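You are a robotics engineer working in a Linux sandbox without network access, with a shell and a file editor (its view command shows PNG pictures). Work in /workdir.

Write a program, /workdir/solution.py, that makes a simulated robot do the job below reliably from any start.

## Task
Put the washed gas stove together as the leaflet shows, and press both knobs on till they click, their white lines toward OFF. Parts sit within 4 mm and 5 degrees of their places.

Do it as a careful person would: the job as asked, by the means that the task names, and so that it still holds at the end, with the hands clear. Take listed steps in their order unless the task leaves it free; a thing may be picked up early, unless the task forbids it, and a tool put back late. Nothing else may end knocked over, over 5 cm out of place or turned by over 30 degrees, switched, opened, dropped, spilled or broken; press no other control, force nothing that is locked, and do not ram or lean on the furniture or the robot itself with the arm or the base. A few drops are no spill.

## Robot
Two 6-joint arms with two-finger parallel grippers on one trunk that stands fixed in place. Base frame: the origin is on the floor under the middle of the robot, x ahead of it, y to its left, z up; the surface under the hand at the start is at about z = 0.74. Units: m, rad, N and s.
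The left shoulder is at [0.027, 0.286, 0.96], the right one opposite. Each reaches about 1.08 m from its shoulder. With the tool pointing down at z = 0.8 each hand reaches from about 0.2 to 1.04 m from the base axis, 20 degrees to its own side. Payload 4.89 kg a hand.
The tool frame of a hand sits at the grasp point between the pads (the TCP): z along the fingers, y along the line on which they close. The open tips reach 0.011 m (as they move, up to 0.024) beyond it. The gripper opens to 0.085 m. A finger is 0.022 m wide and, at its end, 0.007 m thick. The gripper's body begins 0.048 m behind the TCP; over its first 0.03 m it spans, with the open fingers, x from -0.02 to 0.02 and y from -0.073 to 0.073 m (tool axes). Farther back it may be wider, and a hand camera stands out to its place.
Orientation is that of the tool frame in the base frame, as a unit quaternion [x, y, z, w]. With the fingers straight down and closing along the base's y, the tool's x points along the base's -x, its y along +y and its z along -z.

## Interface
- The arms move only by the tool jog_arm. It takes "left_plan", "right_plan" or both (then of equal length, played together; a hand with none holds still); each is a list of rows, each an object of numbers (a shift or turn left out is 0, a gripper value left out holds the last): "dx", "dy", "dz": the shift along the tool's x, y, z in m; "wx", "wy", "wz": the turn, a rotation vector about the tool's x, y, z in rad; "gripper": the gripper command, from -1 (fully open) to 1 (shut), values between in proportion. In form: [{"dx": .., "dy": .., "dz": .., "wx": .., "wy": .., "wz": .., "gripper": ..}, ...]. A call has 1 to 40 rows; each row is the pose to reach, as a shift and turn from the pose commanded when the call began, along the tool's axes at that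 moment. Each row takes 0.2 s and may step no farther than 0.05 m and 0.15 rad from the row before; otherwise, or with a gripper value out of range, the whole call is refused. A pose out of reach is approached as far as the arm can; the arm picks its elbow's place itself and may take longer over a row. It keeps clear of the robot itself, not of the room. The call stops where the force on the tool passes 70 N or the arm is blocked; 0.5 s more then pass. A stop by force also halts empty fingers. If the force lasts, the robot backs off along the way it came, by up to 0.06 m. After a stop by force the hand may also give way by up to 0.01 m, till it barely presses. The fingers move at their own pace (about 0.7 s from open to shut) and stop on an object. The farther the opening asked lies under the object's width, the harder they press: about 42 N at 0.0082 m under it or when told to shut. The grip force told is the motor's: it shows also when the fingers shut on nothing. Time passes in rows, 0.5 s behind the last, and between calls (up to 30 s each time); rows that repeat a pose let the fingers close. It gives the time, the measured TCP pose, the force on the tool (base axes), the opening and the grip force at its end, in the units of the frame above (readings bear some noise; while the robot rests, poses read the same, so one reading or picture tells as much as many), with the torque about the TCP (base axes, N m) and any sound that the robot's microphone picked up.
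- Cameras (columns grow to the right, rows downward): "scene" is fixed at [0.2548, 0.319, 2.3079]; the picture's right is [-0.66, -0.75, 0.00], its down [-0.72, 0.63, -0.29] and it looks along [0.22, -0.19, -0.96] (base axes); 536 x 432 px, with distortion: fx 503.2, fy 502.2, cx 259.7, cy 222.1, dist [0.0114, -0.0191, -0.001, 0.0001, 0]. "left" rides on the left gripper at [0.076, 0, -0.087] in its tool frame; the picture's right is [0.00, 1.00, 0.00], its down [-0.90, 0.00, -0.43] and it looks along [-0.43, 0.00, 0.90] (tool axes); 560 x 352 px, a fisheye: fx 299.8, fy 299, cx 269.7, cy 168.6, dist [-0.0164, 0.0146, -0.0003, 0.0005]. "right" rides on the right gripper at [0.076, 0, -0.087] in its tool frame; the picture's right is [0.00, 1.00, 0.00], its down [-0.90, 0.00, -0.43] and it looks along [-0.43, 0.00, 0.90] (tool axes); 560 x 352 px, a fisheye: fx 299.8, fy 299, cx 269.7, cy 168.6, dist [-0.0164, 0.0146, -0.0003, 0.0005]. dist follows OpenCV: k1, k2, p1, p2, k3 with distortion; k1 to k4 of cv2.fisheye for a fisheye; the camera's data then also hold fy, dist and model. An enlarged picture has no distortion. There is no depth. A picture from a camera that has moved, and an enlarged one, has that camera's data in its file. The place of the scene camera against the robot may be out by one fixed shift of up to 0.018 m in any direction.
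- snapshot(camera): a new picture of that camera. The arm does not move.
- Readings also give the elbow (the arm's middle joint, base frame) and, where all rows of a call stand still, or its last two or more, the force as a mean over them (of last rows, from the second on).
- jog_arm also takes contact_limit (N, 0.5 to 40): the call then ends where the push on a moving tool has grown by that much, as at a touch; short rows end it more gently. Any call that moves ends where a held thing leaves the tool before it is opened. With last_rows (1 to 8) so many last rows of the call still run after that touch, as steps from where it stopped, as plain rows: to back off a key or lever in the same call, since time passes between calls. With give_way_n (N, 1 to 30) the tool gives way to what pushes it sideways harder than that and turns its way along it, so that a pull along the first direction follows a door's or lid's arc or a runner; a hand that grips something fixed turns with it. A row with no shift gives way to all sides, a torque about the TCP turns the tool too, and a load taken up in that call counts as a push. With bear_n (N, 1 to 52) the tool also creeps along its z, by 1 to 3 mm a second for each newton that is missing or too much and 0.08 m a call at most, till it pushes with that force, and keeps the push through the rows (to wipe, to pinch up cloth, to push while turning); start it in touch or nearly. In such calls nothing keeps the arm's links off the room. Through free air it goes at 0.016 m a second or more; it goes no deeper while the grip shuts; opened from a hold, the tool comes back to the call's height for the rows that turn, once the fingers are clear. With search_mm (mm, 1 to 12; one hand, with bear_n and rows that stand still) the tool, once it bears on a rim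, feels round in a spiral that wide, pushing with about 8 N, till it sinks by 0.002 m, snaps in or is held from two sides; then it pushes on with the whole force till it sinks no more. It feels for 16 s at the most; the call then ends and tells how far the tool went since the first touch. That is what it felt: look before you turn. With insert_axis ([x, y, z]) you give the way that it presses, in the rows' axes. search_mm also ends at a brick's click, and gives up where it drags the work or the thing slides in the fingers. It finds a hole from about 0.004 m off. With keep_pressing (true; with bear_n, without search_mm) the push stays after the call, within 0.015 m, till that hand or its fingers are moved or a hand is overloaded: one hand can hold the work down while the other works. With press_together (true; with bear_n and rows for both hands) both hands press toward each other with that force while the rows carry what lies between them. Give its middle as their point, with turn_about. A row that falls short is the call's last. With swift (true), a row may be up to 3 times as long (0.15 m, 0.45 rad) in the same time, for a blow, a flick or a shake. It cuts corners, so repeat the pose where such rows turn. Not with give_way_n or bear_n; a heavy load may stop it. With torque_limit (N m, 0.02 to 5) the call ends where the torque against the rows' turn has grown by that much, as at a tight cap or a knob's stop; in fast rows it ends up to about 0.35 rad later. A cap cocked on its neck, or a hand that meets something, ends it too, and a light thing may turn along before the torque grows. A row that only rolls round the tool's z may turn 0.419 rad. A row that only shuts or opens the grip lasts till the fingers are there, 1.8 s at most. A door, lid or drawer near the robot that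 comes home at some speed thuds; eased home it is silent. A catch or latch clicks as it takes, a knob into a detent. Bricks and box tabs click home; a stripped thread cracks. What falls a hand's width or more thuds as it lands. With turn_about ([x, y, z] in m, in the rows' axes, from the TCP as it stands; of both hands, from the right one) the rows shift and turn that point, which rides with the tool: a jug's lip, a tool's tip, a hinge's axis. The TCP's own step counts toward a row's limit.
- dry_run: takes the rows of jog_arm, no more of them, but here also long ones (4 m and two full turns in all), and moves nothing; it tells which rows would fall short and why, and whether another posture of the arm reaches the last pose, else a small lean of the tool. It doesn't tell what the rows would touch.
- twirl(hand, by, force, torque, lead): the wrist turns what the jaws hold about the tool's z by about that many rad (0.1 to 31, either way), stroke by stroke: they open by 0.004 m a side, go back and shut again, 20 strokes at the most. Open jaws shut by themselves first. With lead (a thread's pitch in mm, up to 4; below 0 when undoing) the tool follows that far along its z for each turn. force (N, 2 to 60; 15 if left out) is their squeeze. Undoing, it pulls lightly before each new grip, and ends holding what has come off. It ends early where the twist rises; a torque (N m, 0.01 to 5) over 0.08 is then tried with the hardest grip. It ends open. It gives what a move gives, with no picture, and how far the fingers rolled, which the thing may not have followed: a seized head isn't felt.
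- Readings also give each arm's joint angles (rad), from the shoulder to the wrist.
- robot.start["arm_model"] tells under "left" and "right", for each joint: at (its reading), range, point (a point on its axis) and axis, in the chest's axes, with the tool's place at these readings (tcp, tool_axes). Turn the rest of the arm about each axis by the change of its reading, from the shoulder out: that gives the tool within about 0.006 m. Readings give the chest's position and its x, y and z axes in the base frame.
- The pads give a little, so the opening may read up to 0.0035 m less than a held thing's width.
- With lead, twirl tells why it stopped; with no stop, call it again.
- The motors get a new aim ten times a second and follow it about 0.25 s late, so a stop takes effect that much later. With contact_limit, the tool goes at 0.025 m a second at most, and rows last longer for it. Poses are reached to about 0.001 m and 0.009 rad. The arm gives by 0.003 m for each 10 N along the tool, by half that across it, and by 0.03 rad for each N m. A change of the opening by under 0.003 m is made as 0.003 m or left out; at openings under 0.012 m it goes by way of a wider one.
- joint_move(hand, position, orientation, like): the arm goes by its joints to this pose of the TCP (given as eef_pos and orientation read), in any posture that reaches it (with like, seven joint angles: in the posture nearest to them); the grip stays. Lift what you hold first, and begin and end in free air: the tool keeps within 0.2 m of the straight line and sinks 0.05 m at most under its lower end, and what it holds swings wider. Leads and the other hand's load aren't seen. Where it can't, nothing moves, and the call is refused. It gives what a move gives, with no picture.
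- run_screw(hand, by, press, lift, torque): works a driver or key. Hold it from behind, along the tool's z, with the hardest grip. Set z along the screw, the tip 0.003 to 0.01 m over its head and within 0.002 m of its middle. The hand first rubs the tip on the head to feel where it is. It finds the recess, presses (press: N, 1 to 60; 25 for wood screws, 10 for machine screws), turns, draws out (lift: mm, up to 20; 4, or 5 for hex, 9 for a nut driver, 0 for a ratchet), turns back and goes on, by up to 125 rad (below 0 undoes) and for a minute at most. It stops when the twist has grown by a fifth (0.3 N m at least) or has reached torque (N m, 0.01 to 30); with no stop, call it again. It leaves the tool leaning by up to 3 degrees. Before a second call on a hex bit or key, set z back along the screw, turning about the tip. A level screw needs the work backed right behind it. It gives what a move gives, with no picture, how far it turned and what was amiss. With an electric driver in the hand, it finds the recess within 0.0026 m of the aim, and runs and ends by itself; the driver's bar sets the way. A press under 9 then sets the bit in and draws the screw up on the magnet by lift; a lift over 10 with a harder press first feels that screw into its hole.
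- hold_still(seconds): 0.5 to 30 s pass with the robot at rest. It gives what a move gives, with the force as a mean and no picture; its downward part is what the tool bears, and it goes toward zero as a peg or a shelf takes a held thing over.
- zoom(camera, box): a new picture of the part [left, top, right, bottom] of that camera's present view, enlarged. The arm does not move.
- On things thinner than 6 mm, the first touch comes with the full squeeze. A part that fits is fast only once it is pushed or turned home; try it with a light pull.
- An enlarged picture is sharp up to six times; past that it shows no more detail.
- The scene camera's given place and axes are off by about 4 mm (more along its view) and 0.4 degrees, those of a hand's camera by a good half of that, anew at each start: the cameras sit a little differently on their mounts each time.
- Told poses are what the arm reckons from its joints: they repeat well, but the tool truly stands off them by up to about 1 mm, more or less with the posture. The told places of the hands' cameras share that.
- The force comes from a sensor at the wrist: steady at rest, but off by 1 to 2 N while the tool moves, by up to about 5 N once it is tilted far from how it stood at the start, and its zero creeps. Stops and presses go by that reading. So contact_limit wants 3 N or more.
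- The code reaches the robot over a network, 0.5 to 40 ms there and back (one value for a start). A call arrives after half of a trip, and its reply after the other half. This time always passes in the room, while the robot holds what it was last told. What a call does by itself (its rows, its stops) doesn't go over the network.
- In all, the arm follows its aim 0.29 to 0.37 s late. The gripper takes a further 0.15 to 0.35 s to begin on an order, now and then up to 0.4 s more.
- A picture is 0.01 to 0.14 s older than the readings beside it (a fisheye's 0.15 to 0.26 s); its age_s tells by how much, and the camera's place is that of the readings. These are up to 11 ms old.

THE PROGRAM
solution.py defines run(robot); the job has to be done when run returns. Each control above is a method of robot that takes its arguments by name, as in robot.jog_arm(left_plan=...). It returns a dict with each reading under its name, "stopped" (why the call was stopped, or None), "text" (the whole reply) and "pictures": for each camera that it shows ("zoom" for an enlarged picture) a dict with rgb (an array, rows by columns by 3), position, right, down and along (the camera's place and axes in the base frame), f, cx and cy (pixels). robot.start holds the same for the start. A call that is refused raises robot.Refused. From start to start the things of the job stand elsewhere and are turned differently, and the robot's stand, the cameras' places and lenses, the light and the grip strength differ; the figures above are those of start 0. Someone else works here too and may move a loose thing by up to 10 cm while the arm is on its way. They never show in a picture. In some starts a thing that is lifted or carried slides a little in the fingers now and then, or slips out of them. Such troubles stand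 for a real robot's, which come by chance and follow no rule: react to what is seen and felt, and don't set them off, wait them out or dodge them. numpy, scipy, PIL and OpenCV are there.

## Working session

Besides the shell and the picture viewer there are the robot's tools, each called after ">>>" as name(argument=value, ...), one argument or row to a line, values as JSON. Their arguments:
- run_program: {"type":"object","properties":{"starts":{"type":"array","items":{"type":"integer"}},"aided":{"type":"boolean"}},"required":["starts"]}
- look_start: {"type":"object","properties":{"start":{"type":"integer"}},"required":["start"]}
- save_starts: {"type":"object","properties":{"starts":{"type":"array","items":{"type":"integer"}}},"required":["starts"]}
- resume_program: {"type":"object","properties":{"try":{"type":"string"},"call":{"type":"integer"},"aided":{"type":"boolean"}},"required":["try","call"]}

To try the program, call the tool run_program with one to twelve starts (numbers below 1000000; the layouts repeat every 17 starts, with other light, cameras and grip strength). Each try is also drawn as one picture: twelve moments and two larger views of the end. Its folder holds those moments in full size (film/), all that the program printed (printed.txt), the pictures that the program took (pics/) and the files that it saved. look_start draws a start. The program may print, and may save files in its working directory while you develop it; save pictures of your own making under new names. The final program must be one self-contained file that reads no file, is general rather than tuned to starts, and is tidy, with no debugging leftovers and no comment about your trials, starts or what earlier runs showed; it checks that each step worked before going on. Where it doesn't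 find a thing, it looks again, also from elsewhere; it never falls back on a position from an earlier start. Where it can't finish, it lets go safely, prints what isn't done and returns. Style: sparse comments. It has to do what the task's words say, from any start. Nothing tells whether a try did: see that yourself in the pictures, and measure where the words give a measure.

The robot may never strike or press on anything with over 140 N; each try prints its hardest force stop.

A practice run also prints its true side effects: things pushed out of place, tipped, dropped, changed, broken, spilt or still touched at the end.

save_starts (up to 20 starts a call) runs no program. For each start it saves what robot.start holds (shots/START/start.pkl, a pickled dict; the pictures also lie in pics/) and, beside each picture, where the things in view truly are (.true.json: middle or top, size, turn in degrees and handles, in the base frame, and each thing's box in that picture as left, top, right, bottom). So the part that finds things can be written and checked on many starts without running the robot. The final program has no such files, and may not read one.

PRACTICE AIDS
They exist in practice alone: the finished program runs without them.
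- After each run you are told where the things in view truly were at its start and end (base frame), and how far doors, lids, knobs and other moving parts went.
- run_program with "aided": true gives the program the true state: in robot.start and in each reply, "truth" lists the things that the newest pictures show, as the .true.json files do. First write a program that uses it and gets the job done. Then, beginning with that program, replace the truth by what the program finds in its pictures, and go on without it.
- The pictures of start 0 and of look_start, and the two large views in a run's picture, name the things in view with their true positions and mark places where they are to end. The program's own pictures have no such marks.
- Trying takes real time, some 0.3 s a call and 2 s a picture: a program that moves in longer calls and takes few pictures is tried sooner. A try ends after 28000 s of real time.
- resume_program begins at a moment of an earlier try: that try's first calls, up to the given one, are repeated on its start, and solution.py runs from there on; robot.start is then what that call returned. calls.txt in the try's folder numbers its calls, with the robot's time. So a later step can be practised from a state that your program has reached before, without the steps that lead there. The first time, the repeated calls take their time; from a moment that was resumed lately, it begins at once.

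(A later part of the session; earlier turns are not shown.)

```bash
cd /workdir; cat src/c_vision.py src/d_arm.py
```

```text
# ---------------------------------------------------------------- vision

class Picture:
    """An undistorted picture with its camera, its sharp edges and the hand that hides part of it."""

    BINS = 12

    def __init__(self, data, correction=np.zeros(3), hand=()):
        self.rgb = np.asarray(data["rgb"])
        self.eye = np.asarray(data["position"], float) + correction
        self.axes = np.array([data["right"], data["down"], data["along"]], float)
        self.focal = float(data["f"])
        self.centre = np.array([data["cx"], data["cy"]], float)
        self.size = np.array(self.rgb.shape[1::-1])
        self.hand = list(hand)
        self._known = None, None
        self._find_edges()

    def _find_edges(self):
        self.smooth = cv2.GaussianBlur(self.rgb.astype(np.float32), (0, 0), 1.3)
        gx = cv2.Sobel(self.smooth, cv2.CV_32F, 1, 0, scale=1 / 8)
        gy = cv2.Sobel(self.smooth, cv2.CV_32F, 0, 1, scale=1 / 8)
        xx, yy, xy = (gx * gx).sum(2), (gy * gy).sum(2), (gx * gy).sum(2)
        strength = np.sqrt((xx + yy + np.hypot(xx - yy, 2 * xy)) / 2)
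        angle = np.arctan2(2 * xy, xx - yy) / 2
        nx, ny = np.cos(angle), np.sin(angle)
        v, u = np.indices(strength.shape, np.float32)

        def across(step):
            return cv2.remap(strength, u + step * nx, v + step * ny, cv2.INTER_LINEAR,
                             borderMode=cv2.BORDER_REPLICATE)

        before, after = across(-1), across(1)
        rise = strength - np.minimum(across(-4), across(4))
        noise = max(np.percentile(strength, 25), 0.12)
        ridge = (strength > before) & (strength >= after) & (rise > np.maximum(2.0 * noise, 0.35 * strength))
        count, label = cv2.connectedComponents(ridge.astype(np.uint8))
        mass = np.bincount(label[ridge], np.minimum(rise[ridge] / noise, 12), count)
        ridge &= mass[label] > 45
        step = (0.5 * (before - after) / (before + after - 2 * strength - 1e-9))[ridge]
        angle = angle[ridge]
        self.edge_at = np.c_[u[ridge] + step * nx[ridge], v[ridge] + step * ny[ridge]]
        self.tree = cKDTree(np.vstack([self.key(self.edge_at, angle), np.full(4, 1e5)]))
        self.edge_at = np.vstack([self.edge_at, np.full(2, 1e5)])
        self.chamfer = np.empty((self.BINS,) + ridge.shape, np.float32)
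        for k in range(self.BINS):
            free = np.ones(ridge.shape, np.uint8)
            free[ridge] = np.abs(wrap(angle - k * np.pi / self.BINS, np.pi)) > 17 * DEG
            self.chamfer[k] = np.minimum(cv2.distanceTransform(free, cv2.DIST_L2, 3), 99)
        self.chamfer[:, [0, -1]] = self.chamfer[:, :, [0, -1]] = 4.0

    @staticmethod
    def key(pixels, angle):
        return np.c_[pixels, 3.5 * np.cos(2 * angle), 3.5 * np.sin(2 * angle)]

    def project(self, points):
        local = (points - self.eye) @ self.axes.T
        return self.centre + self.focal * local[..., :2] / np.maximum(local[..., 2:], 1e-3)

    def shows(self, points, margin=4):
        pixels = self.project(points)
        return ((pixels > margin) & (pixels < self.size - 1 - margin)).all(-1)

    def on_plane(self, pixels, z):
        rays = np.c_[(pixels - self.centre) / self.focal, np.ones(len(pixels))] @ self.axes
        return self.eye + rays * (z - self.eye[2]) / np.minimum(rays[:, 2:], -0.2)

    def scale_at(self, point):
        """Pixels a metre."""
        return self.focal / max((point - self.eye) @ self.axes[2], 0.02)

    def normal_angle(self, points, tangents):
        step = self.project(points + tangents * 1e-4) - self.project(points)
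        return np.arctan2(step[..., 0], -step[..., 1])

    def edge_distance(self, pixels, angle):
        u = np.clip(pixels[..., 0] + 0.5, 0, self.size[0] - 1).astype(int)
        v = np.clip(pixels[..., 1] + 0.5, 0, self.size[1] - 1).astype(int)
        return self.chamfer[np.rint(angle * self.BINS / np.pi).astype(int) % self.BINS, v, u]

    def colours(self, points):
        u, v = np.clip(np.rint(self.project(points)), 0, self.size - 1).astype(int).T
        return self.smooth[v, u]

    def outlines(self, bodies, spacing):
        rows = []
        for shape, frame in bodies:
            scale = self.scale_at(apply(frame, shape.middle))
            edge = shape.edges(apply(inverse(frame), self.eye), spacing / scale)
            turn = frame[:3, :3].T
            rows.append(np.c_[apply(frame, edge[:, :3]), edge[:, 3:6] @ turn, edge[:, 6:9] @ turn, edge[:, 9]])
        return np.vstack(rows)

    def unhidden(self, rows, bodies):
        rows = rows[in_sight(rows[:, :3] + rows[:, 6:9] * 0.45 * MM, self.eye, bodies)]
        return rows[:, :3], rows[:, 3:6], rows[:, 9]

    def contour(self, bodies, others=(), spacing=6):
        """Points, tangents and weights of the bodies' edges that this picture should show."""
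        rows = self.outlines(bodies, spacing)
        return self.unhidden(rows[self.shows(rows[:, :3])], list(bodies) + list(others) + self.hand)

    def known_edges(self, bodies):
        if self._known[0] != len(bodies):
            pixels = self.project(self.contour(bodies, spacing=4)[0])
            self._known = len(bodies), cKDTree(np.vstack([pixels, np.full(2, 1e5)]))
        return self._known[1]

    def face(self, shape, frame, others=()):
        """Colours of the shape's visible surface."""
        points, normals = apply(frame, shape.skin), shape.skin_normal @ frame[:3, :3].T
        facing = ((unit(self.eye - points) * normals).sum(1) > 0.3) & self.shows(points)
        points = (points + normals * 0.6 * MM)[facing]
        points = points[in_sight(points, self.eye, [(shape, frame)] + list(others) + self.hand)]
        if len(points) > 8 and shape.reach < 0.05:
            pairs = np.random.default_rng(0).integers(len(points), size=(2, 150))
            points = points[pairs[0]] * 0.75 + points[pairs[1]] * 0.25
        return self.colours(points)

    def shade(self, shape, frame, others=()):
        """Whether what lies at this pose is black, brass or steel."""
        colours = self.face(shape, frame, others)
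        if len(colours) < 8:
            return None
        ground = self.colours(apply(frame, shape.middle) + circle(40) * (shape.reach + 0.012))
        light = np.percentile(ground.mean(1), 75)
        tint = colours / (np.percentile(ground, 75, axis=0) + 5)
        if np.percentile(1 - tint[:, 2] / (tint[:, :2].mean(1) + 0.05), 60) > 0.35:
            return "brass"
        return "black" if np.percentile(colours.mean(1), 35) < 0.45 * light else "steel"


class Match:
    """A fitted pose, the share of expected edges found there, and how many were expected."""

    def __init__(self, frame, score=0.0, count=0):
        self.pose, self.score, self.count = frame, score, count


def fit(bodies, start, pictures, spread, others=(), axes=np.eye(3), rounds=2, tries=1500):
    """Moves bodies (given in a frame at start) onto the pictures' edges.

    spread: how far the pose may be off along (mm) and about (degrees) the axes; 0 holds that fixed.
    """
    random = np.random.default_rng(0)
    basis = np.kron(np.diag([MM, DEG]), axes) * spread
    frame, total = start.copy(), np.zeros(6)
    pivot_local = np.mean([apply(local, shape.middle) for shape, local in bodies], 0)
    for stage in range(rounds):
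        pivot = apply(frame, pivot_local)
        views = [(picture, *picture.contour(moved(bodies, frame), others)) for picture in pictures]
        views = [view for view in views if len(view[1]) > 3]
        if not views:
            return Match(frame)
        linear = [_linearise(picture, points, tangents, pivot, basis) for picture, points, tangents, _ in views]
        weights = np.concatenate([view[3] for view in views])
        amount = _search(views, linear, 0.3 ** stage, random, tries)
        for blur in (2.5, 1.8, 1.2, 0.9, 0.8, 0.8):
            step, slope, error = basis @ amount, [], []
            for picture, points, tangents, _ in views:
                turn = rot(step[3:])
                pixels, angle, jacobian = _linearise(picture, (points - pivot) @ turn.T + pivot + step[:3],
                                                     tangents @ turn.T, pivot + step[:3], basis)
                normal = np.c_[np.cos(angle), np.sin(angle)]
                away, index = picture.tree.query(picture.key(pixels, angle))
                off = ((picture.edge_at[index] - pixels) * normal).sum(1)
                error.append(np.where(away < 2.5 + blur, off, 99))
                slope.append(np.einsum("ni,nij->nj", normal, jacobian))
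            slope, error = np.vstack(slope), np.concatenate(error)
            trust = weights * np.exp(-0.5 * (error / blur) ** 2)
            stiffness = slope.T @ (slope * trust[:, None]) + 2 * np.eye(6)
            amount = amount + np.linalg.solve(stiffness, slope.T @ (trust * error) - 2 * (total + amount))
        step = basis @ amount
        frame = shifted(turned(frame, step[3:], pivot), step[:3])
        total += amount
    return Match(frame, weights @ np.exp(-0.5 * (error / 1.2) ** 2) / weights.sum(), weights.sum())


def scan(bodies, attitudes, picture, area, keep=3, blur=2.5):
    """The best (merit, pose) for bodies in any of some attitudes over an area (x0, x1, y0, y1)."""
    random = np.random.default_rng(0)
    pivot = np.mean([apply(local, shape.middle) for shape, local in bodies], 0)
    size = max(shape.reach for shape, _ in bodies)
    low, high = np.array(area[0::2]), np.array(area[1::2])
    tiles = np.ceil((high - low) / max(0.33 * (picture.eye[2] - TABLE), 0.05)).astype(int)
    half = (high - low) / tiles / 2
    found = []
    for tile, attitude in itertools.product(np.ndindex(*tiles), attitudes):
        frame = shifted(attitude, np.r_[low + half * (2 * np.array(tile) + 1) - apply(attitude, pivot)[:2], 0])
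        middle = apply(frame, pivot)
        scale = picture.scale_at(middle)
        ticks = [np.linspace(-h, h, min(int(2 * h * scale / blur / 1.2) + 2, 90)) for h in half]
        shifts = np.stack(np.meshgrid(*ticks, [0.0]), -1).reshape(-1, 3)
        shifts = shifts[picture.shows(middle + shifts)]
        if not len(shifts):
            continue
        placed = moved(bodies, frame)
        rows = picture.outlines(placed, max(5, size * scale / 6))
        points, tangents, weight = picture.unhidden(random.permutation(rows)[:220], placed)
        if len(points) < 12:
            continue
        angle = picture.normal_angle(points, tangents)
        merit = np.zeros(len(shifts))
        for part, survivors in ((slice(0, 14), 300), (slice(14, 45), 30), (slice(45, None), 30)):
            away = picture.edge_distance(picture.project(points[part] + shifts[:, None]), angle[part])
            merit += (1 / (1 + (away / blur) ** 2)) @ weight[part]
            best = np.argsort(-merit)[:survivors]
            merit, shifts = merit[best], shifts[best]
        other = np.linalg.norm(shifts - shifts[0], axis=1) > 0.5 * size
        found += [(merit[k] / weight.sum(), shifted(frame, shifts[k])) for k in {0, other.argmax()}]
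    return distinct(found, 0.4 * size)[:keep]


def distinct(found, apart):
    """The (merit, pose, ...) entries, best first, without those next to a better one."""
    kept = []
    for entry in sorted(found, key=lambda entry: -entry[0]):
        if all(flat_gap(entry[1], other[1]) > apart for other in kept):
            kept.append(entry)
            if len(kept) > 30:
                break
    return kept


def around(point, span):
    return point[0] - span, point[0] + span, point[1] - span, point[1] + span


def _linearise(picture, points, tangents, pivot, basis):
    pixels = picture.project(points)
    moves = [np.broadcast_to(axis, points.shape) for axis in np.eye(3)]
    moves += [np.cross(axis, points - pivot) for axis in np.eye(3)]
    jacobian = (picture.project(points + np.array(moves) * 1e-5) - pixels) / 1e-5
    return pixels, picture.normal_angle(points, tangents), jacobian.transpose(1, 2, 0) @ basis


def _search(views, linear, width, random, tries):
    """Annealed random search for the small motion that brings the most edges together."""
    count = sum(len(view[1]) for view in views)
    keep = slice(None, None, count // 200 + 1)
    sway = np.sqrt(np.mean(np.concatenate([(each[2] ** 2).sum((1, 2)) for each in linear])))
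    steps = np.zeros((1, 6))
    while True:
        noise = random.normal(size=(tries, 6)) * width
        steps = np.vstack([steps, steps[random.integers(len(steps), size=tries)] + noise])
        blur = max(1.2, 0.2 * sway * width)
        merit = -0.2 * (steps ** 2).sum(1)
        for (picture, _, _, weight), (pixels, angle, jacobian) in zip(views, linear):
            shift = (steps @ jacobian[keep].reshape(-1, 6).T).reshape(len(steps), -1, 2)
            away = picture.edge_distance(pixels[keep] + shift, angle[keep])
            merit = merit + (1 / (1 + (away / blur) ** 2)) @ weight[keep]
        steps = steps[np.argsort(-merit)[:tries // 40]]
        if sway * width < 2:
            return steps[0]
        width *= 0.45

# ---------------------------------------------------------------- arms

FULL_OPENING = 0.085


class Setback(Exception):
    """A step did not go as planned; the caller looks again and retries."""


class Lost(Exception):
    """Retrying will not help."""


def tip_of(width):
    """How far the fingertips reach beyond the TCP at this opening."""
    return np.sqrt(0.0567 ** 2 - (width / 2 - 0.0055) ** 2) - 0.0323


def pad_boxes(width):
    half, tip = width / 2 / MM, tip_of(width) / MM
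    return [((-11, 11), (s * half, s * (half + 7)), (tip - 37.5, tip)) for s in (1, -1)]


def hand_shape(width):
    half, tip = width / 2 / MM, tip_of(width) / MM
    boxes = pad_boxes(width)
    for s in (1, -1):
        boxes += [((-8, 8), (s * (half + 7), s * (half + 14.5)), (tip - 50, tip - 7)),
                  ((-19, 19), (s * half, s * (half + 18)), (tip - 62, tip - 39)),
                  ((-15, 15), (s * half, s * min(half + 42, 73)), (tip - 62, tip - 44))]
    boxes += [((-20, 20), (-70, 70), (-78, -46)), ((-40, 40), (-62, 62), (-110, -66)),
              ((-45, 45), (-45, 45), (-200, -110))]
    return Shape(boxes=boxes)


CAMERA_HOUSING = Shape(boxes=[((40, 98), (-22, 22), (-130, -78))])


def pointing(yaw, lean=0.0):
    """Tool axes with the camera behind heading yaw and the fingers leaning ahead by lean."""
    return rot(UP * yaw) @ rot((0, -lean, 0)) @ np.diag([-1.0, 1.0, -1.0])


class Arm:
    def __init__(self, robot, side):
        self.robot, self.side = robot, side
        self.outward = 1 if side == "left" else -1
        self.reading = robot.start
        self.aim = self.tool
        self.lens = robot.start["pictures"][side]
        self.lens_turn = np.array([self.lens[k] for k in ("right", "down", "along")]) @ self.aim[:3, :3]
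        self.lens_at = apply(inverse(self.aim), np.array(self.lens["position"]))
        self.lens_error = np.zeros(3)
        self.load = self.load_pose = None
        self.sounds = ""
        self._shapes = {}
        model = robot.start["arm_model"][side]
        point, axis = np.array(model["point"]), np.array(model["axis"])
        down = np.array(model["tool_axes"][2])
        self.shoulder = point[0] + robot.start["chest position"]
        self.tool_length = (np.array(model["tcp"]) - point[5]) @ down
        wrist = model["tcp"] - self.tool_length * down
        self.side_step = (wrist - point[0]) @ axis[1]
        self.wrist_length = np.linalg.norm(wrist - point[5])
        self.upper, self.fore = (np.linalg.norm(np.cross(point[b] - point[a], axis[1])) for a, b in ((1, 3), (3, 4)))
        self.bend_range, self.roll_range = model["range"][4][1], model["range"][6][1]

    @property
    def tool(self):
        return pose(self.reading[self.side + "_eef_pos"],
                    Rotation.from_quat(self.reading[self.side + "_orientation"]).as_matrix())

    @property
    def width(self):
        return float(self.reading[self.side + "_width"])

    def shape(self, width=None):
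        key = round((self.width if width is None else width) / MM)
        if key not in self._shapes:
            self._shapes[key] = hand_shape(key * MM)
        return self._shapes[key]

    def bodies(self, frame, width=None):
        load = [(self.load.shape, frame @ self.load_pose)] if self.load else []
        return [(self.shape(width), frame), (CAMERA_HOUSING, frame)] + load

    def posture(self, frames):
        """Spare reach, last joint's angle, wrist axis and wrist joints' places for tool poses."""
        down = frames[..., :3, 2]
        wrist = frames[..., :3, 3] - self.tool_length * down
        way = wrist - self.shoulder
        span = np.maximum(np.hypot(way[..., 0], way[..., 1]), 0.2)
        heading = np.arctan2(way[..., 1], way[..., 0]) - np.arcsin(self.side_step / span)
        across = np.stack([-np.sin(heading), np.cos(heading), 0 * heading], -1)
        axis = unit(np.cross(down, across))
        middle = wrist - self.wrist_length * axis
        forearm_end = middle - self.side_step * across
        stretch = np.linalg.norm(forearm_end - self.shoulder, axis=-1)
        elbow = (self.fore ** 2 + stretch ** 2 - self.upper ** 2) / (2 * self.fore * stretch)
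        bend = (np.arccos((forearm_end - self.shoulder)[..., 2] / stretch) + np.arccos(np.clip(elbow, -1, 1))
                + np.arctan2(axis[..., 2], np.cross(axis, across)[..., 2]))
        spare = np.min([self.upper + self.fore - stretch, stretch - 0.24, 0.2 * (self.bend_range - bend),
                        0.6 * (0.88 - np.abs((down * across).sum(-1)))], 0)
        roll = np.arctan2((frames[..., :3, 1] * axis).sum(-1), -(frames[..., :3, 0] * axis).sum(-1))
        return spare, roll, axis, np.stack([wrist, middle, forearm_end], -2)

    def reaches(self, frames, margin=0.012):
        spare, roll = self.posture(frames)[:2]
        return (spare > margin) & (np.abs(roll) < self.roll_range - 0.08)

    def in_reach(self, frame, margin=0.02):
        """The pose, moved toward or away from the shoulder as far as needed to be within reach."""
        inward = unit((self.shoulder - frame[:3, 3]) * (1, 1, 0))
        frames = np.array([shifted(frame, inward * step) for step in sorted(np.arange(-40, 41) * 0.005, key=abs)])
        return frames[np.argmax(self.posture(frames)[0] > margin)]

    def rolled(self, position, down, roll):
        """The tool pose with the fingers along down and the last joint at roll."""
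        frame = pose(position)
        frame[:3, 2] = down
        frame[:3, 0] = -rot(down * roll) @ self.posture(frame)[2]
        frame[:3, 1] = np.cross(down, frame[:3, 0])
        return frame

    def blend(self, a, b, share):
        """A pose on the way from a to b on which the last joint turns evenly, inside its range."""
        mix = a * (1 - share) + b * share
        return self.rolled(mix[:3, 3], unit(mix[:3, 2]), self.posture(a)[1] * (1 - share) + self.posture(b)[1] * share)

    def call(self, rows, **options):
        try:
            self.reading = self.robot.jog_arm(**{self.side + "_plan": rows}, **options)
        except self.robot.Refused as refusal:
            raise Setback(f"move refused: {refusal}")
        self.sounds += str(self.reading.get("heard", ""))
        stop = self.reading["stopped"]
        if stop:
            self.aim = self.tool
        if self.load and ((stop and "left the tool" in stop) or self.width < 0.0012):
            part, self.load = self.load, None
            part.pose = self.tool @ self.load_pose
            raise Setback(f"the {part.name} slipped out of the fingers")
        return stop

    def row(self, frame):
        step = inverse(self.aim) @ frame
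        return dict(zip(("dx", "dy", "dz", "wx", "wy", "wz"), map(float, np.r_[step[:3, 3], rotvec(step[:3, :3])])))

    def follow(self, frames, **options):
        """Runs poses as rows. True if a touch ended them early."""
        frames = list(frames)
        while frames:
            rows = []
            for frame in frames[:40]:
                row = self.row(frame)
                if rows and np.linalg.norm([row["wx"], row["wy"], row["wz"]]) > 2.2:
                    break
                rows.append(row)
            stop = self.call(rows, **options)
            if stop:
                if "contact_limit" in options and "as much as was asked" in stop:
                    return True
                raise Setback(f"{self.side} arm stopped: {stop}")
            self.aim, frames = frames[len(rows) - 1], frames[len(rows):]
        if gap(self.aim, self.tool) > 0.01 or angle_between(self.aim, self.tool) > 0.06:
            self.aim = self.tool
            raise Setback(f"the {self.side} arm fell short")
        self.aim = between(self.aim, self.tool, 0.3)
        return False

    def move(self, *goals, speed=0.2, **options):
        """Goes through the goals, easing in and out at each, and comes to rest."""
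        frames, last = [], self.aim
        for goal in goals:
            marks = [self.blend(last, goal, share) for share in np.linspace(0, 1, 9)]
            turn = max(map(angle_between, marks, marks[1:])) * 8
            cruise = max(gap(last, goal) / (speed * 0.2), turn / 0.11)
            if cruise > 0.002:
                steps = np.ones(int(cruise) + 1)
                if cruise > 0.3 and "contact_limit" not in options:
                    steps = np.r_[0.3, 0.7, steps[1:], 0.7, 0.3]
                frames += [self.blend(last, goal, share) for share in np.cumsum(steps) / steps.sum()]
            last = goal
        return self.follow(frames + [last] * (1 if "contact_limit" in options else 2), **options)

    def feel(self, goal, force=5.0):
        """Moves slowly and stops at a touch. True if it touched."""
        return self.move(goal, speed=0.05, contact_limit=force)

    def settle(self, goal):
        """Nudges the tool till it reads within a fraction of a millimetre of the goal."""
        self.move(goal)
        for _ in range(3):
            if flat_gap(self.tool, goal) < 0.35 * MM:
                break
            self.aim = between(self.aim, self.tool, 0.4)
            self.follow([goal, goal])

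    def open(self, width):
        self.load = None
        if abs(width - self.width) > 0.002:
            self.call([{"gripper": float(np.clip(1 - 2 * width / FULL_OPENING, -1, 1))}])

    def shut(self):
        self.call([{"gripper": 1.0}])

    def heard_click(self):
        return "snap" in self.sounds or "click" in self.sounds

    def eye_at(self, frame):
        return apply(frame, self.lens_at + self.lens_error)

    def pixels(self, frame, points):
        """Where points lie in the whole fisheye picture with the tool at frame."""
        x, y, z = ((apply(inverse(frame), points) - self.lens_at) @ self.lens_turn.T).T
        off = np.hypot(x, y) + 1e-9
        bend = self.lens["f"] * np.arctan2(off, z) / off
        return np.c_[self.lens["cx"] + x * bend, self.lens["cy"] + y * bend]

    @property
    def picture_size(self):
        return np.array(np.shape(self.lens["rgb"])[1::-1])

    def look(self, points, border=12):
        """An enlarged picture of the part of the view that holds these points."""
        tool = self.tool
        pixels = self.pixels(tool, np.array(points))
        low, high = pixels.min(0) - border, pixels.max(0) + border
        low, high = np.clip(low, 0, self.picture_size - 40), np.clip(high, 40, self.picture_size)
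        size = np.minimum(np.maximum(high - low, max(110, 0.6 * (high - low).max())), self.picture_size)
        low = np.clip((low + high - size) / 2, 0, self.picture_size - size)
        reply = self.robot.zoom(camera=self.side, box=[int(v) for v in np.r_[low, low + size]])
        return Picture(reply["pictures"]["zoom"], tool[:3, :3] @ self.lens_error, [(self.shape(), tool)])

    def calibrate(self):
        """Finds how far the camera sits off its told place, from the open pads that it sees."""
        pads, tool = Shape(boxes=pad_boxes(self.width)), self.tool
        picture = self.look(apply(tool, pads.skin))
        picture.hand = []
        match = fit([(pads, pose())], tool, [picture], (3, 3, 4, 0, 0, 0), axes=tool[:3, :3], tries=4000)
        error = -apply(inverse(tool), match.pose[:3, 3])
        good = match.score > 0.3 and np.linalg.norm(self.lens_error + error) < 12 * MM
        if good:
            self.lens_error = self.lens_error + error
        return good
```

```bash
cd /workdir; cat src/e_parts.py src/f_scene.py
```

```text
# ---------------------------------------------------------------- parts

class Grip:
    """A tool pose in a part's frame: the pads on the point at (mm), the tips depth past it but above floor."""

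    def __init__(self, at, width, opening, depth, floor=None, yaw=0, lean=0, bank=0, aside=0, cost=0.0):
        turn = rot(UP * yaw * DEG) @ rot((bank * DEG, 0, 0)) @ pointing(0, lean * DEG)
        if floor is not None:
            depth = min(depth, (at[2] - floor - 11 * abs(np.sin(lean * DEG))) / np.cos(lean * DEG))
        self.width, self.opening = width * MM, opening * MM
        self.frame = pose(np.array(at) * MM + turn @ (aside * MM, 0, depth * MM - tip_of(self.width)), turn)
        self.cost = cost + min(abs(lean), 40) / 10
        self.least_tilt = None


class Part:
    """A loose part. seats are its possible poses on the stove, turns its symmetry.

    It sinks by depth (mm) into its seat and may be let go of slack above it. grips are for
    fitting it, side_grips for standing it up again.
    """

    def __init__(self, name, shape, seats, turns, depth, slack, grips, side_grips):
        self.name, self.shape, self.seats, self.grips, self.side_grips = name, shape, seats, grips, side_grips
        self.spins, self.round = spins(turns), shape.core is shape
        self.side_spins = spins(4 if turns == 4 else 24)
        self.depth, self.slack = depth * MM, slack * MM
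        self.pose = self.seat = None

    @property
    def body(self):
        return self.shape, self.pose

    @property
    def middle(self):
        return apply(self.pose, self.shape.middle)

    def sits_on(self, frame, target):
        off = inverse(target) @ frame
        return (np.hypot(*off[:2, 3]) < 2.8 * MM and abs(off[2, 3]) < 2.2 * MM and tilt_of(off) < 2.5 * DEG
                and (self.round or abs(wrap(yaw_of(off), 2 * np.pi / len(self.spins))) < 3.5 * DEG))


LEANS = (0, 8, 16, 24)
EITHER_LEAN = LEANS + (-8, -16)
JETS = [(jet_shape(r), pose(np.array([x, 18, 68]) * MM)) for x, r in ((-117.5, 11), (117.5, 8))]
SPINDLES = [(SPINDLE, pose(np.array([x, -111, 68]) * MM)) for x in (-53, 53)]


def seat_on(body, height):
    return raised(body[1], height * MM - body[1][2, 3])


def from_all_sides(at, width, depth, yaws=(0,)):
    return [Grip(at, width, width + 14, depth, yaw=yaw, lean=lean, aside=aside, cost=abs(aside) / 5)
            for yaw in yaws for lean in range(-176, 177, 8) for aside in (0, 6, -6)]


def by_the_faces(radius, height):
    return [Grip((0, 0, height / 2), height, height + 12, depth, bank=90, cost=4) for depth in (4, -radius / 3)]


def burner_parts(size, jet, pan, hole, r, bore, stem, throat, cap, support, inner):
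    def across(radius, height, z, depth, floor):
        return ([Grip((0, 0, z), 2 * radius, 2 * radius + 14, depth, floor, lean=lean) for lean in LEANS],
                from_all_sides((0, 0, z), 2 * radius, 4) + by_the_faces(radius, height))

    wall = [Grip((0, side * (pan - 2), 10), 3, 16, 5.5, 3.5, lean=lean, bank=-11 * side)
            for side in (1, -1) for lean in LEANS[:2]]
    flank = from_all_sides((0, (pan + hole) / 2 - 2, 3), pan - hole - 3, 5)
    bar, post = (inner + 12) / np.sqrt(2), (support - 1) / np.sqrt(2)
    bars = [Grip((bar, bar, 57), 4.7, 20, 8, 46, yaw, lean, cost=cost)
            for yaw, cost in ((45, 0), (225, 0.8)) for lean in EITHER_LEAN]
    kinds = [("drip pan", pan_shape(pan, hole), 68, 24, 18, 3, wall, flank),
             ("burner base", base_shape(r, bore, stem), 72, 24, 14, 8, *across(r, 26, 20, 9, 8)),
             ("flame ring", ring_shape(r, throat), 91, 24, 7, 4, *across(r, 18, 11.5, 4, 5)),
             ("burner cap", cap_shape(cap, throat - 0.5), 102, 24, 7, 4.5, *across(cap, 16, 10, 4.3, 3.5)),
             ("pan support", support_shape(support, inner), 68, 4, 16, 3, bars,
              from_all_sides((post, post, 32), 4.7, 8, (45, 225)))]
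    return [Part(f"{size} {name}", shape, [seat_on(jet, z)], *rest) for name, shape, z, *rest in kinds]


def knob_parts():
    grips = [Grip((0, 0, 23.5), 9.6, 24, 5, 18.5, yaw, lean) for yaw in (90, 270) for lean in EITHER_LEAN]
    grips += [Grip((0, 0, 10), 36, 50, 6, 3, yaw, lean, cost=1.5) for yaw in range(0, 360, 30) for lean in LEANS]
    seats = [seat_on(spindle, 70) for spindle in SPINDLES]
    side_grips = from_all_sides((0, 0, 9), 36, 6) + by_the_faces(18, 28)
    return [Part(name, KNOB, seats, 1, 16, 13, grips, side_grips) for name in ("first knob", "second knob")]


def all_parts():
    """The parts in the leaflet's order."""
    large = burner_parts("large", JETS[0], 68, 20, 30, 11.5, 20, 15, 26, 75.5, 34.4)
    small = burner_parts("small", JETS[1], 56, 17, 23, 8.5, 17, 8, 19, 63.5, 27.4)
    return [part for pair in zip(large, small) for part in pair] + knob_parts()


# ---------------------------------------------------------------- scene

WORK_AREA = (0.33, 1.2, -0.9, 0.9)
SURE, LIKELY = 0.6, 0.45


def white_line(picture, frame):
    """How much brighter a knob's bar is where the line should be than at its other end."""
    line = np.array([(0, y, 29) for y in (5, 7, 9, 11, 13)]) * MM
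    marked, plain = (picture.colours(apply(frame, line * (1, sign, 1))).mean() for sign in (1, -1))
    return (marked - plain) / (marked + plain + 10)


def best_views(pictures, shape, frame, others, count=3):
    """The pictures that show the most of a body, and at least half of it."""
    middle, ranked = apply(frame, shape.middle), []
    for picture in pictures:
        if picture.shows(middle):
            whole = picture.unhidden(picture.outlines([(shape, frame)], 8), [(shape, frame)])[2].sum()
            share = picture.contour([(shape, frame)], others, 8)[2].sum() / max(whole, 1)
            if share > 0.5:
                steepness = unit(picture.eye - middle)[2]
                ranked.append((share ** 3 * steepness ** 2 / np.linalg.norm(picture.eye - middle), picture))
    return [picture for _, picture in sorted(ranked, key=lambda entry: -entry[0])[:count]]


def best_spin(shape, frame, picture, span):
    if shape.core is shape:
        return frame
    found = scan([(shape, pose())], frame @ spins(60)[:30], picture, around(apply(frame, shape.middle), span), 1)
    return found[0][1] if found else frame


def stands_on_table(frame):
    return tilt_of(frame) < 4 * DEG and abs(frame[2, 3] - TABLE) < 3 * MM


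class Scene:
    """Where the stove, the leaflet, the wall and the parts were last seen."""

    def __init__(self):
        self.parts = all_parts()
        self.stove = self.leaflet = None
        self.wall = -0.72
        self.spots, self.tiles = [], []

    def stove_bodies(self):
        """The stove and what is fitted to it, in its own frame."""
        fitted = [(part.shape, part.seat) for part in self.parts if part.seat is not None]
        return [(HOB, pose())] + JETS + SPINDLES + fitted

    def stack_at(self, seat):
        return [body for body in self.stove_bodies()[1:] if flat_gap(body[1], seat) < 0.01]

    def bodies(self, without=None):
        bodies = [part.body for part in self.parts if part.pose is not None and part is not without]
        if self.stove is not None:
            bodies += moved([(HOB, pose())] + JETS + SPINDLES, self.stove)
        if self.leaflet is not None:
            bodies += moved([BOARD, STAND], self.leaflet)
        return bodies

    def find_leaflet(self, picture):
        headings = [upright(0, 0, TABLE, yaw * DEG) for yaw in range(-126, -53, 4)]
        matches = [fit([BOARD], frame, [picture], (15, 15, 0, 0, 0, 3), self.bodies())
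                   for _, frame in scan([BOARD], headings, picture, (0.8, 1.3, -0.45, 0.45), blur=3.5)]
        matches = [match for match in matches if match.score > 0.5 and match.count > 60]
        if matches:
            self.leaflet = max(matches, key=lambda match: match.score).pose
        return bool(matches)

    def find_wall(self, pictures):
        """The wall stands a hand's width beyond the table's right edge."""
        outermost = min([part.middle[1] - part.shape.radius for part in self.parts if part.pose is not None] + [-0.4])
        ys = outermost - np.arange(0.01, 0.4, 0.002)
        points = np.stack(np.meshgrid(np.linspace(0.55, 1.0, 30), ys, [TABLE]), -1)[:, :, 0]
        hits, shown = np.zeros(len(ys)), np.zeros(len(ys))
        for picture in pictures:
            inside = picture.shows(points)
            away = picture.edge_distance(picture.project(points), picture.normal_angle(points, np.eye(3)[0]))
            hits, shown = hits + (inside & (away < 3)).sum(1), shown + inside.sum(1)
        edge = ys[hits > 0.5 * np.maximum(shown, 20)]
        self.wall = edge[0] - 0.11 if len(edge) else outermost - 0.19

    def find_stove(self, pictures):
        """Fixes the stove from pairs of what stands highest on its burners and spindles."""
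        marks = []
        for _, place in JETS + SPINDLES:
            shape, local = self.stack_at(place)[:5][-1]
            level = [upright(0, 0, TABLE + local[2, 3])]
            spots = [entry for picture in pictures
                     for entry in scan([(shape.core, pose())], level, picture, (0.35, 1.1, -0.45, 0.45))]
            marks.append((local[:2, 3], [frame[:2, 3] for _, frame in distinct(spots, 0.01)[:8]]))
        guesses = []
        for (a, spots_a), (b, spots_b) in itertools.combinations(marks, 2):
            for p, q in itertools.product(spots_a, spots_b):
                if abs(np.linalg.norm(q - p) - np.linalg.norm(b - a)) < 6 * MM:
                    frame = upright(0, 0, TABLE, np.angle(complex(*(q - p)) / complex(*(b - a))))
                    frame[:2, 3] = (p + q) / 2 - frame[:2, :2] @ (a + b) / 2
                    misses = [np.linalg.norm(np.array(spots) - frame[:2, :2] @ mark - frame[:2, 3], axis=1).min()
                              for mark, spots in marks if spots]
                    guesses.append((sum(1 / (1 + (miss / 0.006) ** 2) for miss in misses), frame))
        return any(agreement > 2.4 and self.fit_stove(pictures, frame)
                   for agreement, frame in distinct(guesses, 0.01)[:3])

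    def fit_stove(self, pictures, frame):
        bodies = self.stove_bodies()
        marks = apply(frame, np.array([local[:3, 3] for _, local in JETS + SPINDLES]))
        views = sorted((picture for picture in pictures if picture.shows(marks).any()),
                       key=lambda picture: np.linalg.norm(picture.eye[:2] - frame[:2, 3] + (0.1, 0)))[:4]
        match = fit(bodies[1:], frame, views, (3, 3, 0, 0, 0, 1), moved(bodies[:1], frame))
        if match.score > 0.35:
            self.stove = match.pose
            for part in self.parts:
                if part.seat is not None:
                    part.pose = self.stove @ part.seat
        return match.score > 0.35

    def vet(self, part, match, picture):
        """Turns a knob's pose toward its white line and marks down a match of the wrong colour."""
        others = self.bodies(part)
        if part.shape is KNOB and match.pose[:3, 2] @ unit(picture.eye - match.pose[:3, 3]) > 0.5:
            if white_line(picture, match.pose) < 0:
                match.pose = match.pose @ upright(0, 0, 0, np.pi)
                again = fit([(KNOB, pose())], match.pose, [picture], (1, 1, 0, 0, 0, 2), others, match.pose[:3, :3],
                            tries=200)
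                match.pose, match.score = again.pose, again.score
            if white_line(picture, match.pose) < 0.1:
                match.score *= 0.6
        if picture.shade(part.shape, match.pose, others) != part.shape.shade:
            match.score *= 0.5
        return match

    def examine(self, part, frame, pictures, span=3):
        """Fits a part near this pose in the pictures that show it best."""
        others, matches = self.bodies(part), []
        loose = 0 if stands_on_table(frame) else 3
        spread = span, span, max(loose, 1), loose, loose, 0 if part.round else 4
        for picture in best_views(pictures, part.shape, frame, others):
            start = best_spin(part.shape, frame, picture, span * MM)
            match = fit([(part.shape, pose())], start, [picture], spread, others, frame[:3, :3], tries=1000)
            matches.append(self.vet(part, match, picture))
            if not loose:
                sight = apply(match.pose, part.shape.middle) - picture.eye
                match.pose = shifted(match.pose, sight * (TABLE - match.pose[2, 3]) / sight[2])
        if not matches:
            return Match(frame)
        best = max(matches, key=lambda match: match.score)
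        return Match(best.pose, (best.score + np.mean([match.score for match in matches])) / 2, best.count)

    def has_room_for(self, part, frame, overlap=4 * MM):
        middle = apply(frame, part.shape.middle)
        twins = [other for other in self.parts if other.pose is not None and other is not part
                 and 0.7 < other.shape.reach / part.shape.reach < 1.4]
        return (all(np.linalg.norm(other.middle - middle) > 0.008 for other in twins)
                and clearance([(part.shape, frame)], self.bodies(part)) > -overlap)

    def standing(self, part, pictures, area):
        """Matches for places where the part may stand upright on the table."""
        core = part.shape.core
        spots = [(merit, frame) for picture in pictures
                 for merit, frame in scan([(core, pose())], [upright(0, 0, TABLE)], picture, area, 4)
                 if merit > 0.5 and picture.shade(core, frame) == core.shade and self.has_room_for(part, frame)]
        return [self.examine(part, frame, pictures) for _, frame in distinct(spots, 0.01)[:5]]

    def fallen(self, part, pictures, area):
        """Matches for a part that lies in any attitude on the table or the stove."""
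        core, matches = part.shape.core, []
        levels = [TABLE]
        if distance_to([(HOB, self.stove)], np.array([[np.mean(area[:2]), np.mean(area[2:]), TABLE]]), 1) < area[1] - area[0]:
            levels += [TABLE + 0.07, TABLE + 0.1]
        for tilt in np.array([0, 180, 20, 45, 68, 90, 112, 135, 160]) * DEG:
            turns = spins(max(round(16 * np.sin(tilt)), 1))[:, :3, :3] @ rot((tilt, 0, 0))
            spots = []
            for picture, level in itertools.product(pictures, levels):
                lying = [resting(part.shape, turn, level) for turn in turns]
                spots += [(merit, frame, picture) for merit, frame in scan([(core, pose())], lying, picture, area, 3, 3)
                          if merit > 0.45 and picture.shade(core, frame, self.bodies(part)) == core.shade
                          and not self.explains(part, frame, picture)]
            matches += [self.triangulate(part, frame, picture, pictures) for _, frame, picture in distinct(spots, 0.008)[:3]]
        return matches

    def explains(self, part, frame, picture):
        """Whether a sighting's edges are mostly those of things already known."""
        known = picture.known_edges(self.bodies(part))
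        points = picture.project(picture.contour([(part.shape.core, frame)])[0])
        return len(points) < 8 or np.mean(known.query(points)[0] < 5) > 0.6

    def triangulate(self, part, frame, picture, pictures):
        shape, others = part.shape, self.bodies(part)
        sight = unit(apply(frame, shape.middle) - picture.eye)
        across = unit(np.cross(sight, picture.axes[1]))
        axes = np.c_[across, np.cross(sight, across), sight]
        frame = fit([(shape.core, pose())], frame, [picture], (2, 2, 14, 10, 10, 10), others, axes, 3).pose
        frame = best_spin(shape, frame, picture, 2 * MM)
        views = best_views(pictures, shape, frame, others) or [picture]
        match = fit([(shape, pose())], frame, views, (2, 2, 7, 5, 5, 5), others, axes, 3)
        match = self.vet(part, match, views[0])
        if stands_on_table(match.pose):
            match.pose = upright(*match.pose[:2, 3], TABLE, yaw_of(match.pose))
        body = [(shape, match.pose)]
        afloat = min(clearance(body, others), skin_of(body)[:, 2].min() - TABLE)
        match.score *= np.exp(-(afloat / 0.014) ** 2) * (0.8 if len(views) < 2 else 1)
        return match

    def candidates(self, finders, pictures, area):
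        """(part, match) for all that may be a missing part, the likeliest first."""
        missing = [part for part in self.parts if part.pose is None]
        seen = {shape: [match for finder in finders for match in finder(part, pictures, area) if match.score > 0.35]
                for shape, part in {part.shape: part for part in missing}.items()}
        return sorted(((part, match) for part in missing for match in seen[part.shape]),
                      key=lambda entry: -entry[1].score - 0.3 * (entry[0].shape is KNOB and entry[1].score > SURE))

    def take_stock(self, pictures):
        """Places the parts that are plainly seen standing; returns the doubtful sightings."""
        found = self.candidates([self.standing], pictures, WORK_AREA)
        for part, match in found:
            if match.score > SURE and part.pose is None and self.has_room_for(part, match.pose):
                part.pose = match.pose
        return [(part, match.pose) for part, match in found]

    def sightings(self, pictures, area):
        found = self.candidates([self.standing, self.fallen], pictures, area)
        return [(part, match.pose) for part, match in found if match.pose[1, 3] > self.wall + 0.08]

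    def map_table(self):
        """Notes where parts may be laid down and where to look for lost ones."""
        places = np.array([part.pose[:3, 3] for part in self.parts if part.pose is not None] + [self.stove[:3, 3]])
        for side in (places[:-1][places[:-1, 1] > 0], places[:-1][places[:-1, 1] < 0]):
            self.spots += [(np.linalg.norm((a + b) / 2 - side.mean(0)), (a + b) / 2)
                           for a, b in itertools.combinations_with_replacement(side, 2)]
        front, back = places[:, 0].min() - 0.02, places[:, 0].max() + 0.08
        right, left = self.wall + 0.22, max(places[:, 1].max() + 0.05, self.wall + 1.4)
        self.tiles = [np.array([x, y, TABLE]) for x in np.linspace(front, back, 3) for y in np.linspace(right, left, 6)]
        if self.leaflet is None:
            self.leaflet = upright(back + 0.04, (right + left) / 2, TABLE, -90 * DEG)

    def forget_moved(self, pictures):
        """Drops the places of loose parts that the pictures no longer show there."""
        for part in self.parts:
            if part.pose is not None and part.seat is None:
                match = self.examine(part, part.pose, pictures)
                if match.count and match.score < 0.35:
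                    part.pose = None
```

```bash
cd /workdir; cat src/g_plan.py
```

```text
# ---------------------------------------------------------------- planning

LINK_RADIUS = 0.062
BERTH = 0.01
LOOK_HEIGHT = 0.08
CARRY_HEIGHT = TABLE + 0.08
SURVEY_HEIGHT = 1.07
RESTING_ARM = Shape(boxes=[((-400, 120), (-130, 130), (-40, 450))])


def rest_pose(outward):
    return pose((0.42, 0.42 * outward, SURVEY_HEIGHT), pointing(0))


class Plan:
    def __init__(self, cost, arm, grip, pick, place, seat):
        self.cost, self.arm, self.grip, self.pick, self.place, self.seat = cost, arm, grip, pick, place, seat


class Planner:
    def __init__(self, scene):
        self.scene = scene
        self.random = np.random.default_rng(0)
        self.variety = 0.0  # Raised after setbacks, so that the same plan is not tried over and over.

    def room(self, arm, frame, obstacles, width=None):
        """Clearance of the hand, its load and the wrist; the leaflet gets a wider berth."""
        bodies, joints = arm.bodies(frame, width), arm.posture(frame)[3]
        obstacles = obstacles + [(RESTING_ARM, pose(rest_pose(-arm.outward)[:3, 3]))]
        bounds = min(joints[:, 1].min() - LINK_RADIUS - 0.006 - self.scene.wall,
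                     joints[:, 2].min() - LINK_RADIUS - 0.006 - TABLE,
                     skin_of(bodies)[:, 1].min() - 0.025 - self.scene.wall)
        room = min(clearance(bodies, obstacles), distance_to(obstacles, joints, 0.1).min() - LINK_RADIUS,
                   max(bounds, 5 * bounds))
        if self.scene.leaflet is not None:
            room = min(room, clearance(bodies, moved([BOARD, STAND], self.scene.leaflet), 0.04) - 0.01)
        return room

    def best_pose(self, arm, frames, width, obstacles, limit=50, slack=None):
        """(cost, pose) of the easiest of some tool poses.

        They are entered along the fingers or, with slack, from above and at least that near.
        """
        spare, roll, _, joints = arm.posture(frames)
        away = -frames[:, :3, 2] if slack is None else np.tile(UP, (len(frames), 1))
        before = frames.copy()
        before[:, :3, 3] += away * 0.045
        costs = 0.4 * np.abs(roll) + 20 * np.maximum(0.05 - spare, 0)
        costs += 20 * np.maximum(self.scene.wall + LINK_RADIUS + 0.04 - joints[..., 1].min(1), 0)
        costs += 100 * np.maximum(-arm.outward * frames[:, 1, 3] - 0.1, 0) ** 2
        costs += self.variety * self.random.random(len(costs))
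        hand = skin_of(arm.bodies(pose(), width)[:2])
        lowest = (frames[:, 2, :3] @ hand.T).min(1) + frames[:, 2, 3]
        costs[~(arm.reaches(frames) & arm.reaches(before) & (lowest > TABLE + 0.8 * MM))] = np.inf
        best = limit, None
        for k in np.argsort(costs):
            if costs[k] >= best[0]:
                break
            low = self.room(arm, raised(frames[k], slack or 0), obstacles, width)
            if low > 0.8 * MM:
                high = min(self.room(arm, shifted(frames[k], away[k] * z), obstacles, width) for z in (0.015, 0.035, 0.06))
                cost = costs[k] + 200 * max(0.012 - high, 0) + (200 * max(0.005 - low, 0) if slack is None else 0)
                if high > 2 * MM and cost < best[0]:
                    best = cost, frames[k]
        return best

    def fitting(self, part, seats, arms):
        """The easiest way to take a part from where it lies to one of the seats."""
        obstacles, best = self.scene.bodies(part), None
        for grip, arm in itertools.product(sorted(part.grips, key=lambda grip: grip.cost), arms):
            limit = (best.cost if best else 50) - grip.cost
            cost, pick = self.best_pose(arm, part.pose @ part.spins @ grip.frame, grip.opening, obstacles, limit)
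            for seat in seats if pick is not None else ():
                more, place = self.best_pose(arm, self.scene.stove @ seat @ part.spins @ grip.frame, grip.opening,
                                             obstacles, limit - cost, min(part.slack, 4 * MM))
                if place is not None:
                    total = grip.cost + cost + more + flat_gap(pick, place)
                    if not best or total < best.cost:
                        best = Plan(total, arm, grip, pick, place, seat)
        return best

    def least_tilt(self, arm, part, hold, width):
        """The most upright way to lay down a part held at hold: (tilt, tool pose over the origin)."""
        axis = unit(np.cross(UP, hold[:3, 2]))
        hand = skin_of([(arm.shape(width), pose()), (CAMERA_HOUSING, pose())])
        for tilt in np.arange(0, 130, 5) * DEG:
            tool = resting(part.shape, rot(axis * tilt)) @ hold
            wrist = backed(tool, arm.tool_length)[2, 3]
            if (hand @ tool[2, :3]).min() + tool[2, 3] > TABLE + 1.5 * MM and wrist > TABLE + LINK_RADIUS + 0.02:
                return tilt, tool
        return np.pi, None

    def laying(self, arm, part, tool, width):
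        """A tool pose turned from tool that lays the part on a free spot of the table."""
        obstacles, least, best = self.scene.bodies(part), 60, None
        spots = []
        for off_middle, spot in self.scene.spots:
            free = distance_to(obstacles, spot[None] + UP * 0.01, 0.2)[0] - part.shape.reach
            if free > 0 and spot[1] * arm.outward > 0:
                spots.append((40 * max(0.06 - free, 0) + 12 * off_middle, spot))
        for cost, spot in sorted(spots, key=lambda entry: entry[0]):
            more, frame = self.best_pose(arm, pose(spot * (1, 1, 0)) @ spins(24) @ tool, width, obstacles,
                                         least - cost, 0.0)
            if frame is not None:
                least, best = cost + more, frame
        return best

    def righting(self, part, arms):
        """A way to take up a fallen part and lay it down more upright, or at least in the open."""
        obstacles, options, best = self.scene.bodies(part), [], None
        for grip in part.side_grips + part.grips:
            if grip.least_tilt is None:
                grip.least_tilt = self.least_tilt(arms[0], part, grip.frame, grip.opening)
            tilt, tool = grip.least_tilt
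            if tilt < max(tilt_of(part.pose) + 5 * DEG, 50 * DEG):
                options.append((tilt / DEG / 5 + grip.cost + self.variety * self.random.random(), grip, tool))
        for (cost, grip, tool), arm in itertools.product(sorted(options, key=lambda option: option[0]), arms):
            limit = (best.cost if best else 60) - cost
            if limit < 0.5:
                break
            frames = part.pose @ (part.spins if grip in part.grips else part.side_spins) @ grip.frame
            banks = np.abs(frames[:, 2, 1])
            frames = frames[(banks < max(banks.min() + 0.1, 0.25)) & (frames[:, 2, 2] < 0)]
            more, pick = self.best_pose(arm, frames, grip.opening, obstacles, limit) if len(frames) else (0, None)
            place = None if pick is None else self.laying(arm, part, tool, grip.opening)
            if place is not None:
                best = Plan(cost + more, arm, grip, pick, place, None)
        return best

    def route(self, arm, goal):
        """Stops on the way to the goal: up as far as needed, across, and down."""
        obstacles, start = self.scene.bodies(arm.load), arm.aim
        hang = max(frame[2, 3] - skin_of(arm.bodies(frame))[:, 2].min() for frame in (start, goal))
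        at_start, at_goal = (min(self.room(arm, frame, obstacles) - 2 * MM, BERTH) for frame in (start, goal))
        detours = None, (-0.12, 0, 0), (0, 0, 0), (0, -0.12 * arm.outward, 0), (0.12, 0, 0.05)
        least, best = 6 * MM, None
        for extra, detour in itertools.product((0, 0.015, 0.03, 0.05, 0.07, 0.1, 0.14, 0.2, 0.27), detours):
            level = CARRY_HEIGHT + hang + extra
            stops = [arm.in_reach(raised(frame, max(level - frame[2, 3], 0)), 0.011) for frame in (start, goal)]
            if detour is not None:
                if extra < 0.05:
                    continue
                half = arm.blend(*stops, 0.5)
                stops.insert(1, arm.in_reach(arm.rolled(half[:3, 3] + detour, -UP, arm.posture(half)[1])))
            legs = [(a, b, BERTH) for a, b in zip(stops, stops[1:])]
            lack = self.lack_of_room(arm, legs + [(start, stops[0], at_start), (goal, stops[-1], at_goal)], obstacles, least)
            if lack < least:
                least, best = lack, stops + [goal]
            if lack <= 0:
                break
        if best is None:
            raise Setback(f"no free way for the {arm.side} arm")
        return best

    def lack_of_room(self, arm, legs, obstacles, limit):
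        """How much room is missing on some (from, to, room needed) legs; stops counting at limit."""
        lack = 0.0
        for a, b, need in legs:
            count = int(gap(a, b) / 0.015 + abs(arm.posture(a)[1] - arm.posture(b)[1]) / 0.15
                        + np.linalg.norm(a[:3, 2] - b[:3, 2]) / 0.08) + 2
            frames = [arm.blend(a, b, share) for share in np.linspace(1, 0, count)]
            if arm.posture(np.array(frames))[0][:-1].min() < 4 * MM:
                return limit
            for frame in frames:
                lack = max(lack, need - self.room(arm, frame, obstacles))
                if lack >= limit:
                    return limit
        return lack

    def retreat(self, arm, length):
        """Where to draw the hand back to: along the fingers and upward, as room allows."""
        obstacles, back = self.scene.bodies(arm.load), -arm.aim[:3, 2]
        ways = [arm.in_reach(shifted(arm.aim, unit(way) * length), 0.011) for way in (UP + back, UP + back / 3, UP)]
        return max(ways, key=lambda frame: min(self.room(arm, frame, obstacles), 5 * MM) if arm.reaches(frame, 0) else -1)

    def viewpoint(self, arms, points, distance, hiders=(), unlike=None):
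        """(arm, pose) from which a camera sees the points steeply, and from another side than unlike."""
        point, obstacles, options = points.mean(0), self.scene.bodies(), []
        for arm, lean, slant, side, more in itertools.product(arms, (0, -20, 15, 30), (0.15, 0.5),
                                                              (0, -0.3, 0.3, -0.6, 0.6), (0, 0.05, 0.1, 0.16)):
            turn = pointing(np.arctan2(*(point - arm.shoulder)[1::-1]), lean * DEG)
            sight = turn @ unit(np.array([-slant, side, 1]))
            cost = abs(lean) / 60 + 2 * (1 + sight[2]) + 6 * more + 4 * max(-arm.outward * point[1], 0)
            if unlike is not None:
                cost += 8 * max(0.4 - np.linalg.norm(sight - unit(point - unlike)), 0)
            options.append((cost, arm, pose(point - sight * (distance + more) - turn @ arm.lens_at, turn)))
        least, best = 6, None
        for cost, arm, frame in sorted(options, key=lambda option: option[0]):
            if cost < least and arm.reaches(frame, 0.02):
                cost += 5 * (1 - self.share_seen(arm, frame, points, hiders))
                if cost < least and self.room(arm, frame, obstacles) > 0.015:
                    least, best = cost, (arm, frame)
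        if best is None:
            raise Setback("no place to look from")
        return best

    @staticmethod
    def share_seen(arm, frame, points, hiders=()):
        pixels = arm.pixels(frame, points)
        seen = ((pixels > 6) & (pixels < arm.picture_size - 6)).all(1)
        return np.mean(seen & in_sight(points, arm.eye_at(frame), arm.bodies(frame)[::2] + list(hiders)))

    def views_past_load(self, arm, place, bodies, rise):
        """Poses near and turned like place from which the camera sees the bodies, the best first."""
        obstacles, views = self.scene.bodies(arm.load), []
        points = skin_of(bodies)
        points = points[::len(points) // 120 + 1]
        ahead, aside = unit(-place[:3, 0] * (1, 1, 0)), unit(place[:3, 1] * (1, 1, 0))
        for forward, side, up in itertools.product((0, 0.025, 0.05, 0.075), (0, -0.07, 0.07), (0, 0.03, 0.06, 0.09)):
            frame = shifted(place, ahead * forward + aside * side + UP * (rise + up))
            if arm.reaches(frame):
                views.append((self.share_seen(arm, frame, points) - 1.5 * (forward + abs(side) + up), frame))
        for _, frame in sorted(views, key=lambda view: -view[0]):
            if self.room(arm, frame, obstacles) > BERTH + MM:
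                yield frame
        yield arm.in_reach(raised(place, rise + 0.06))
```

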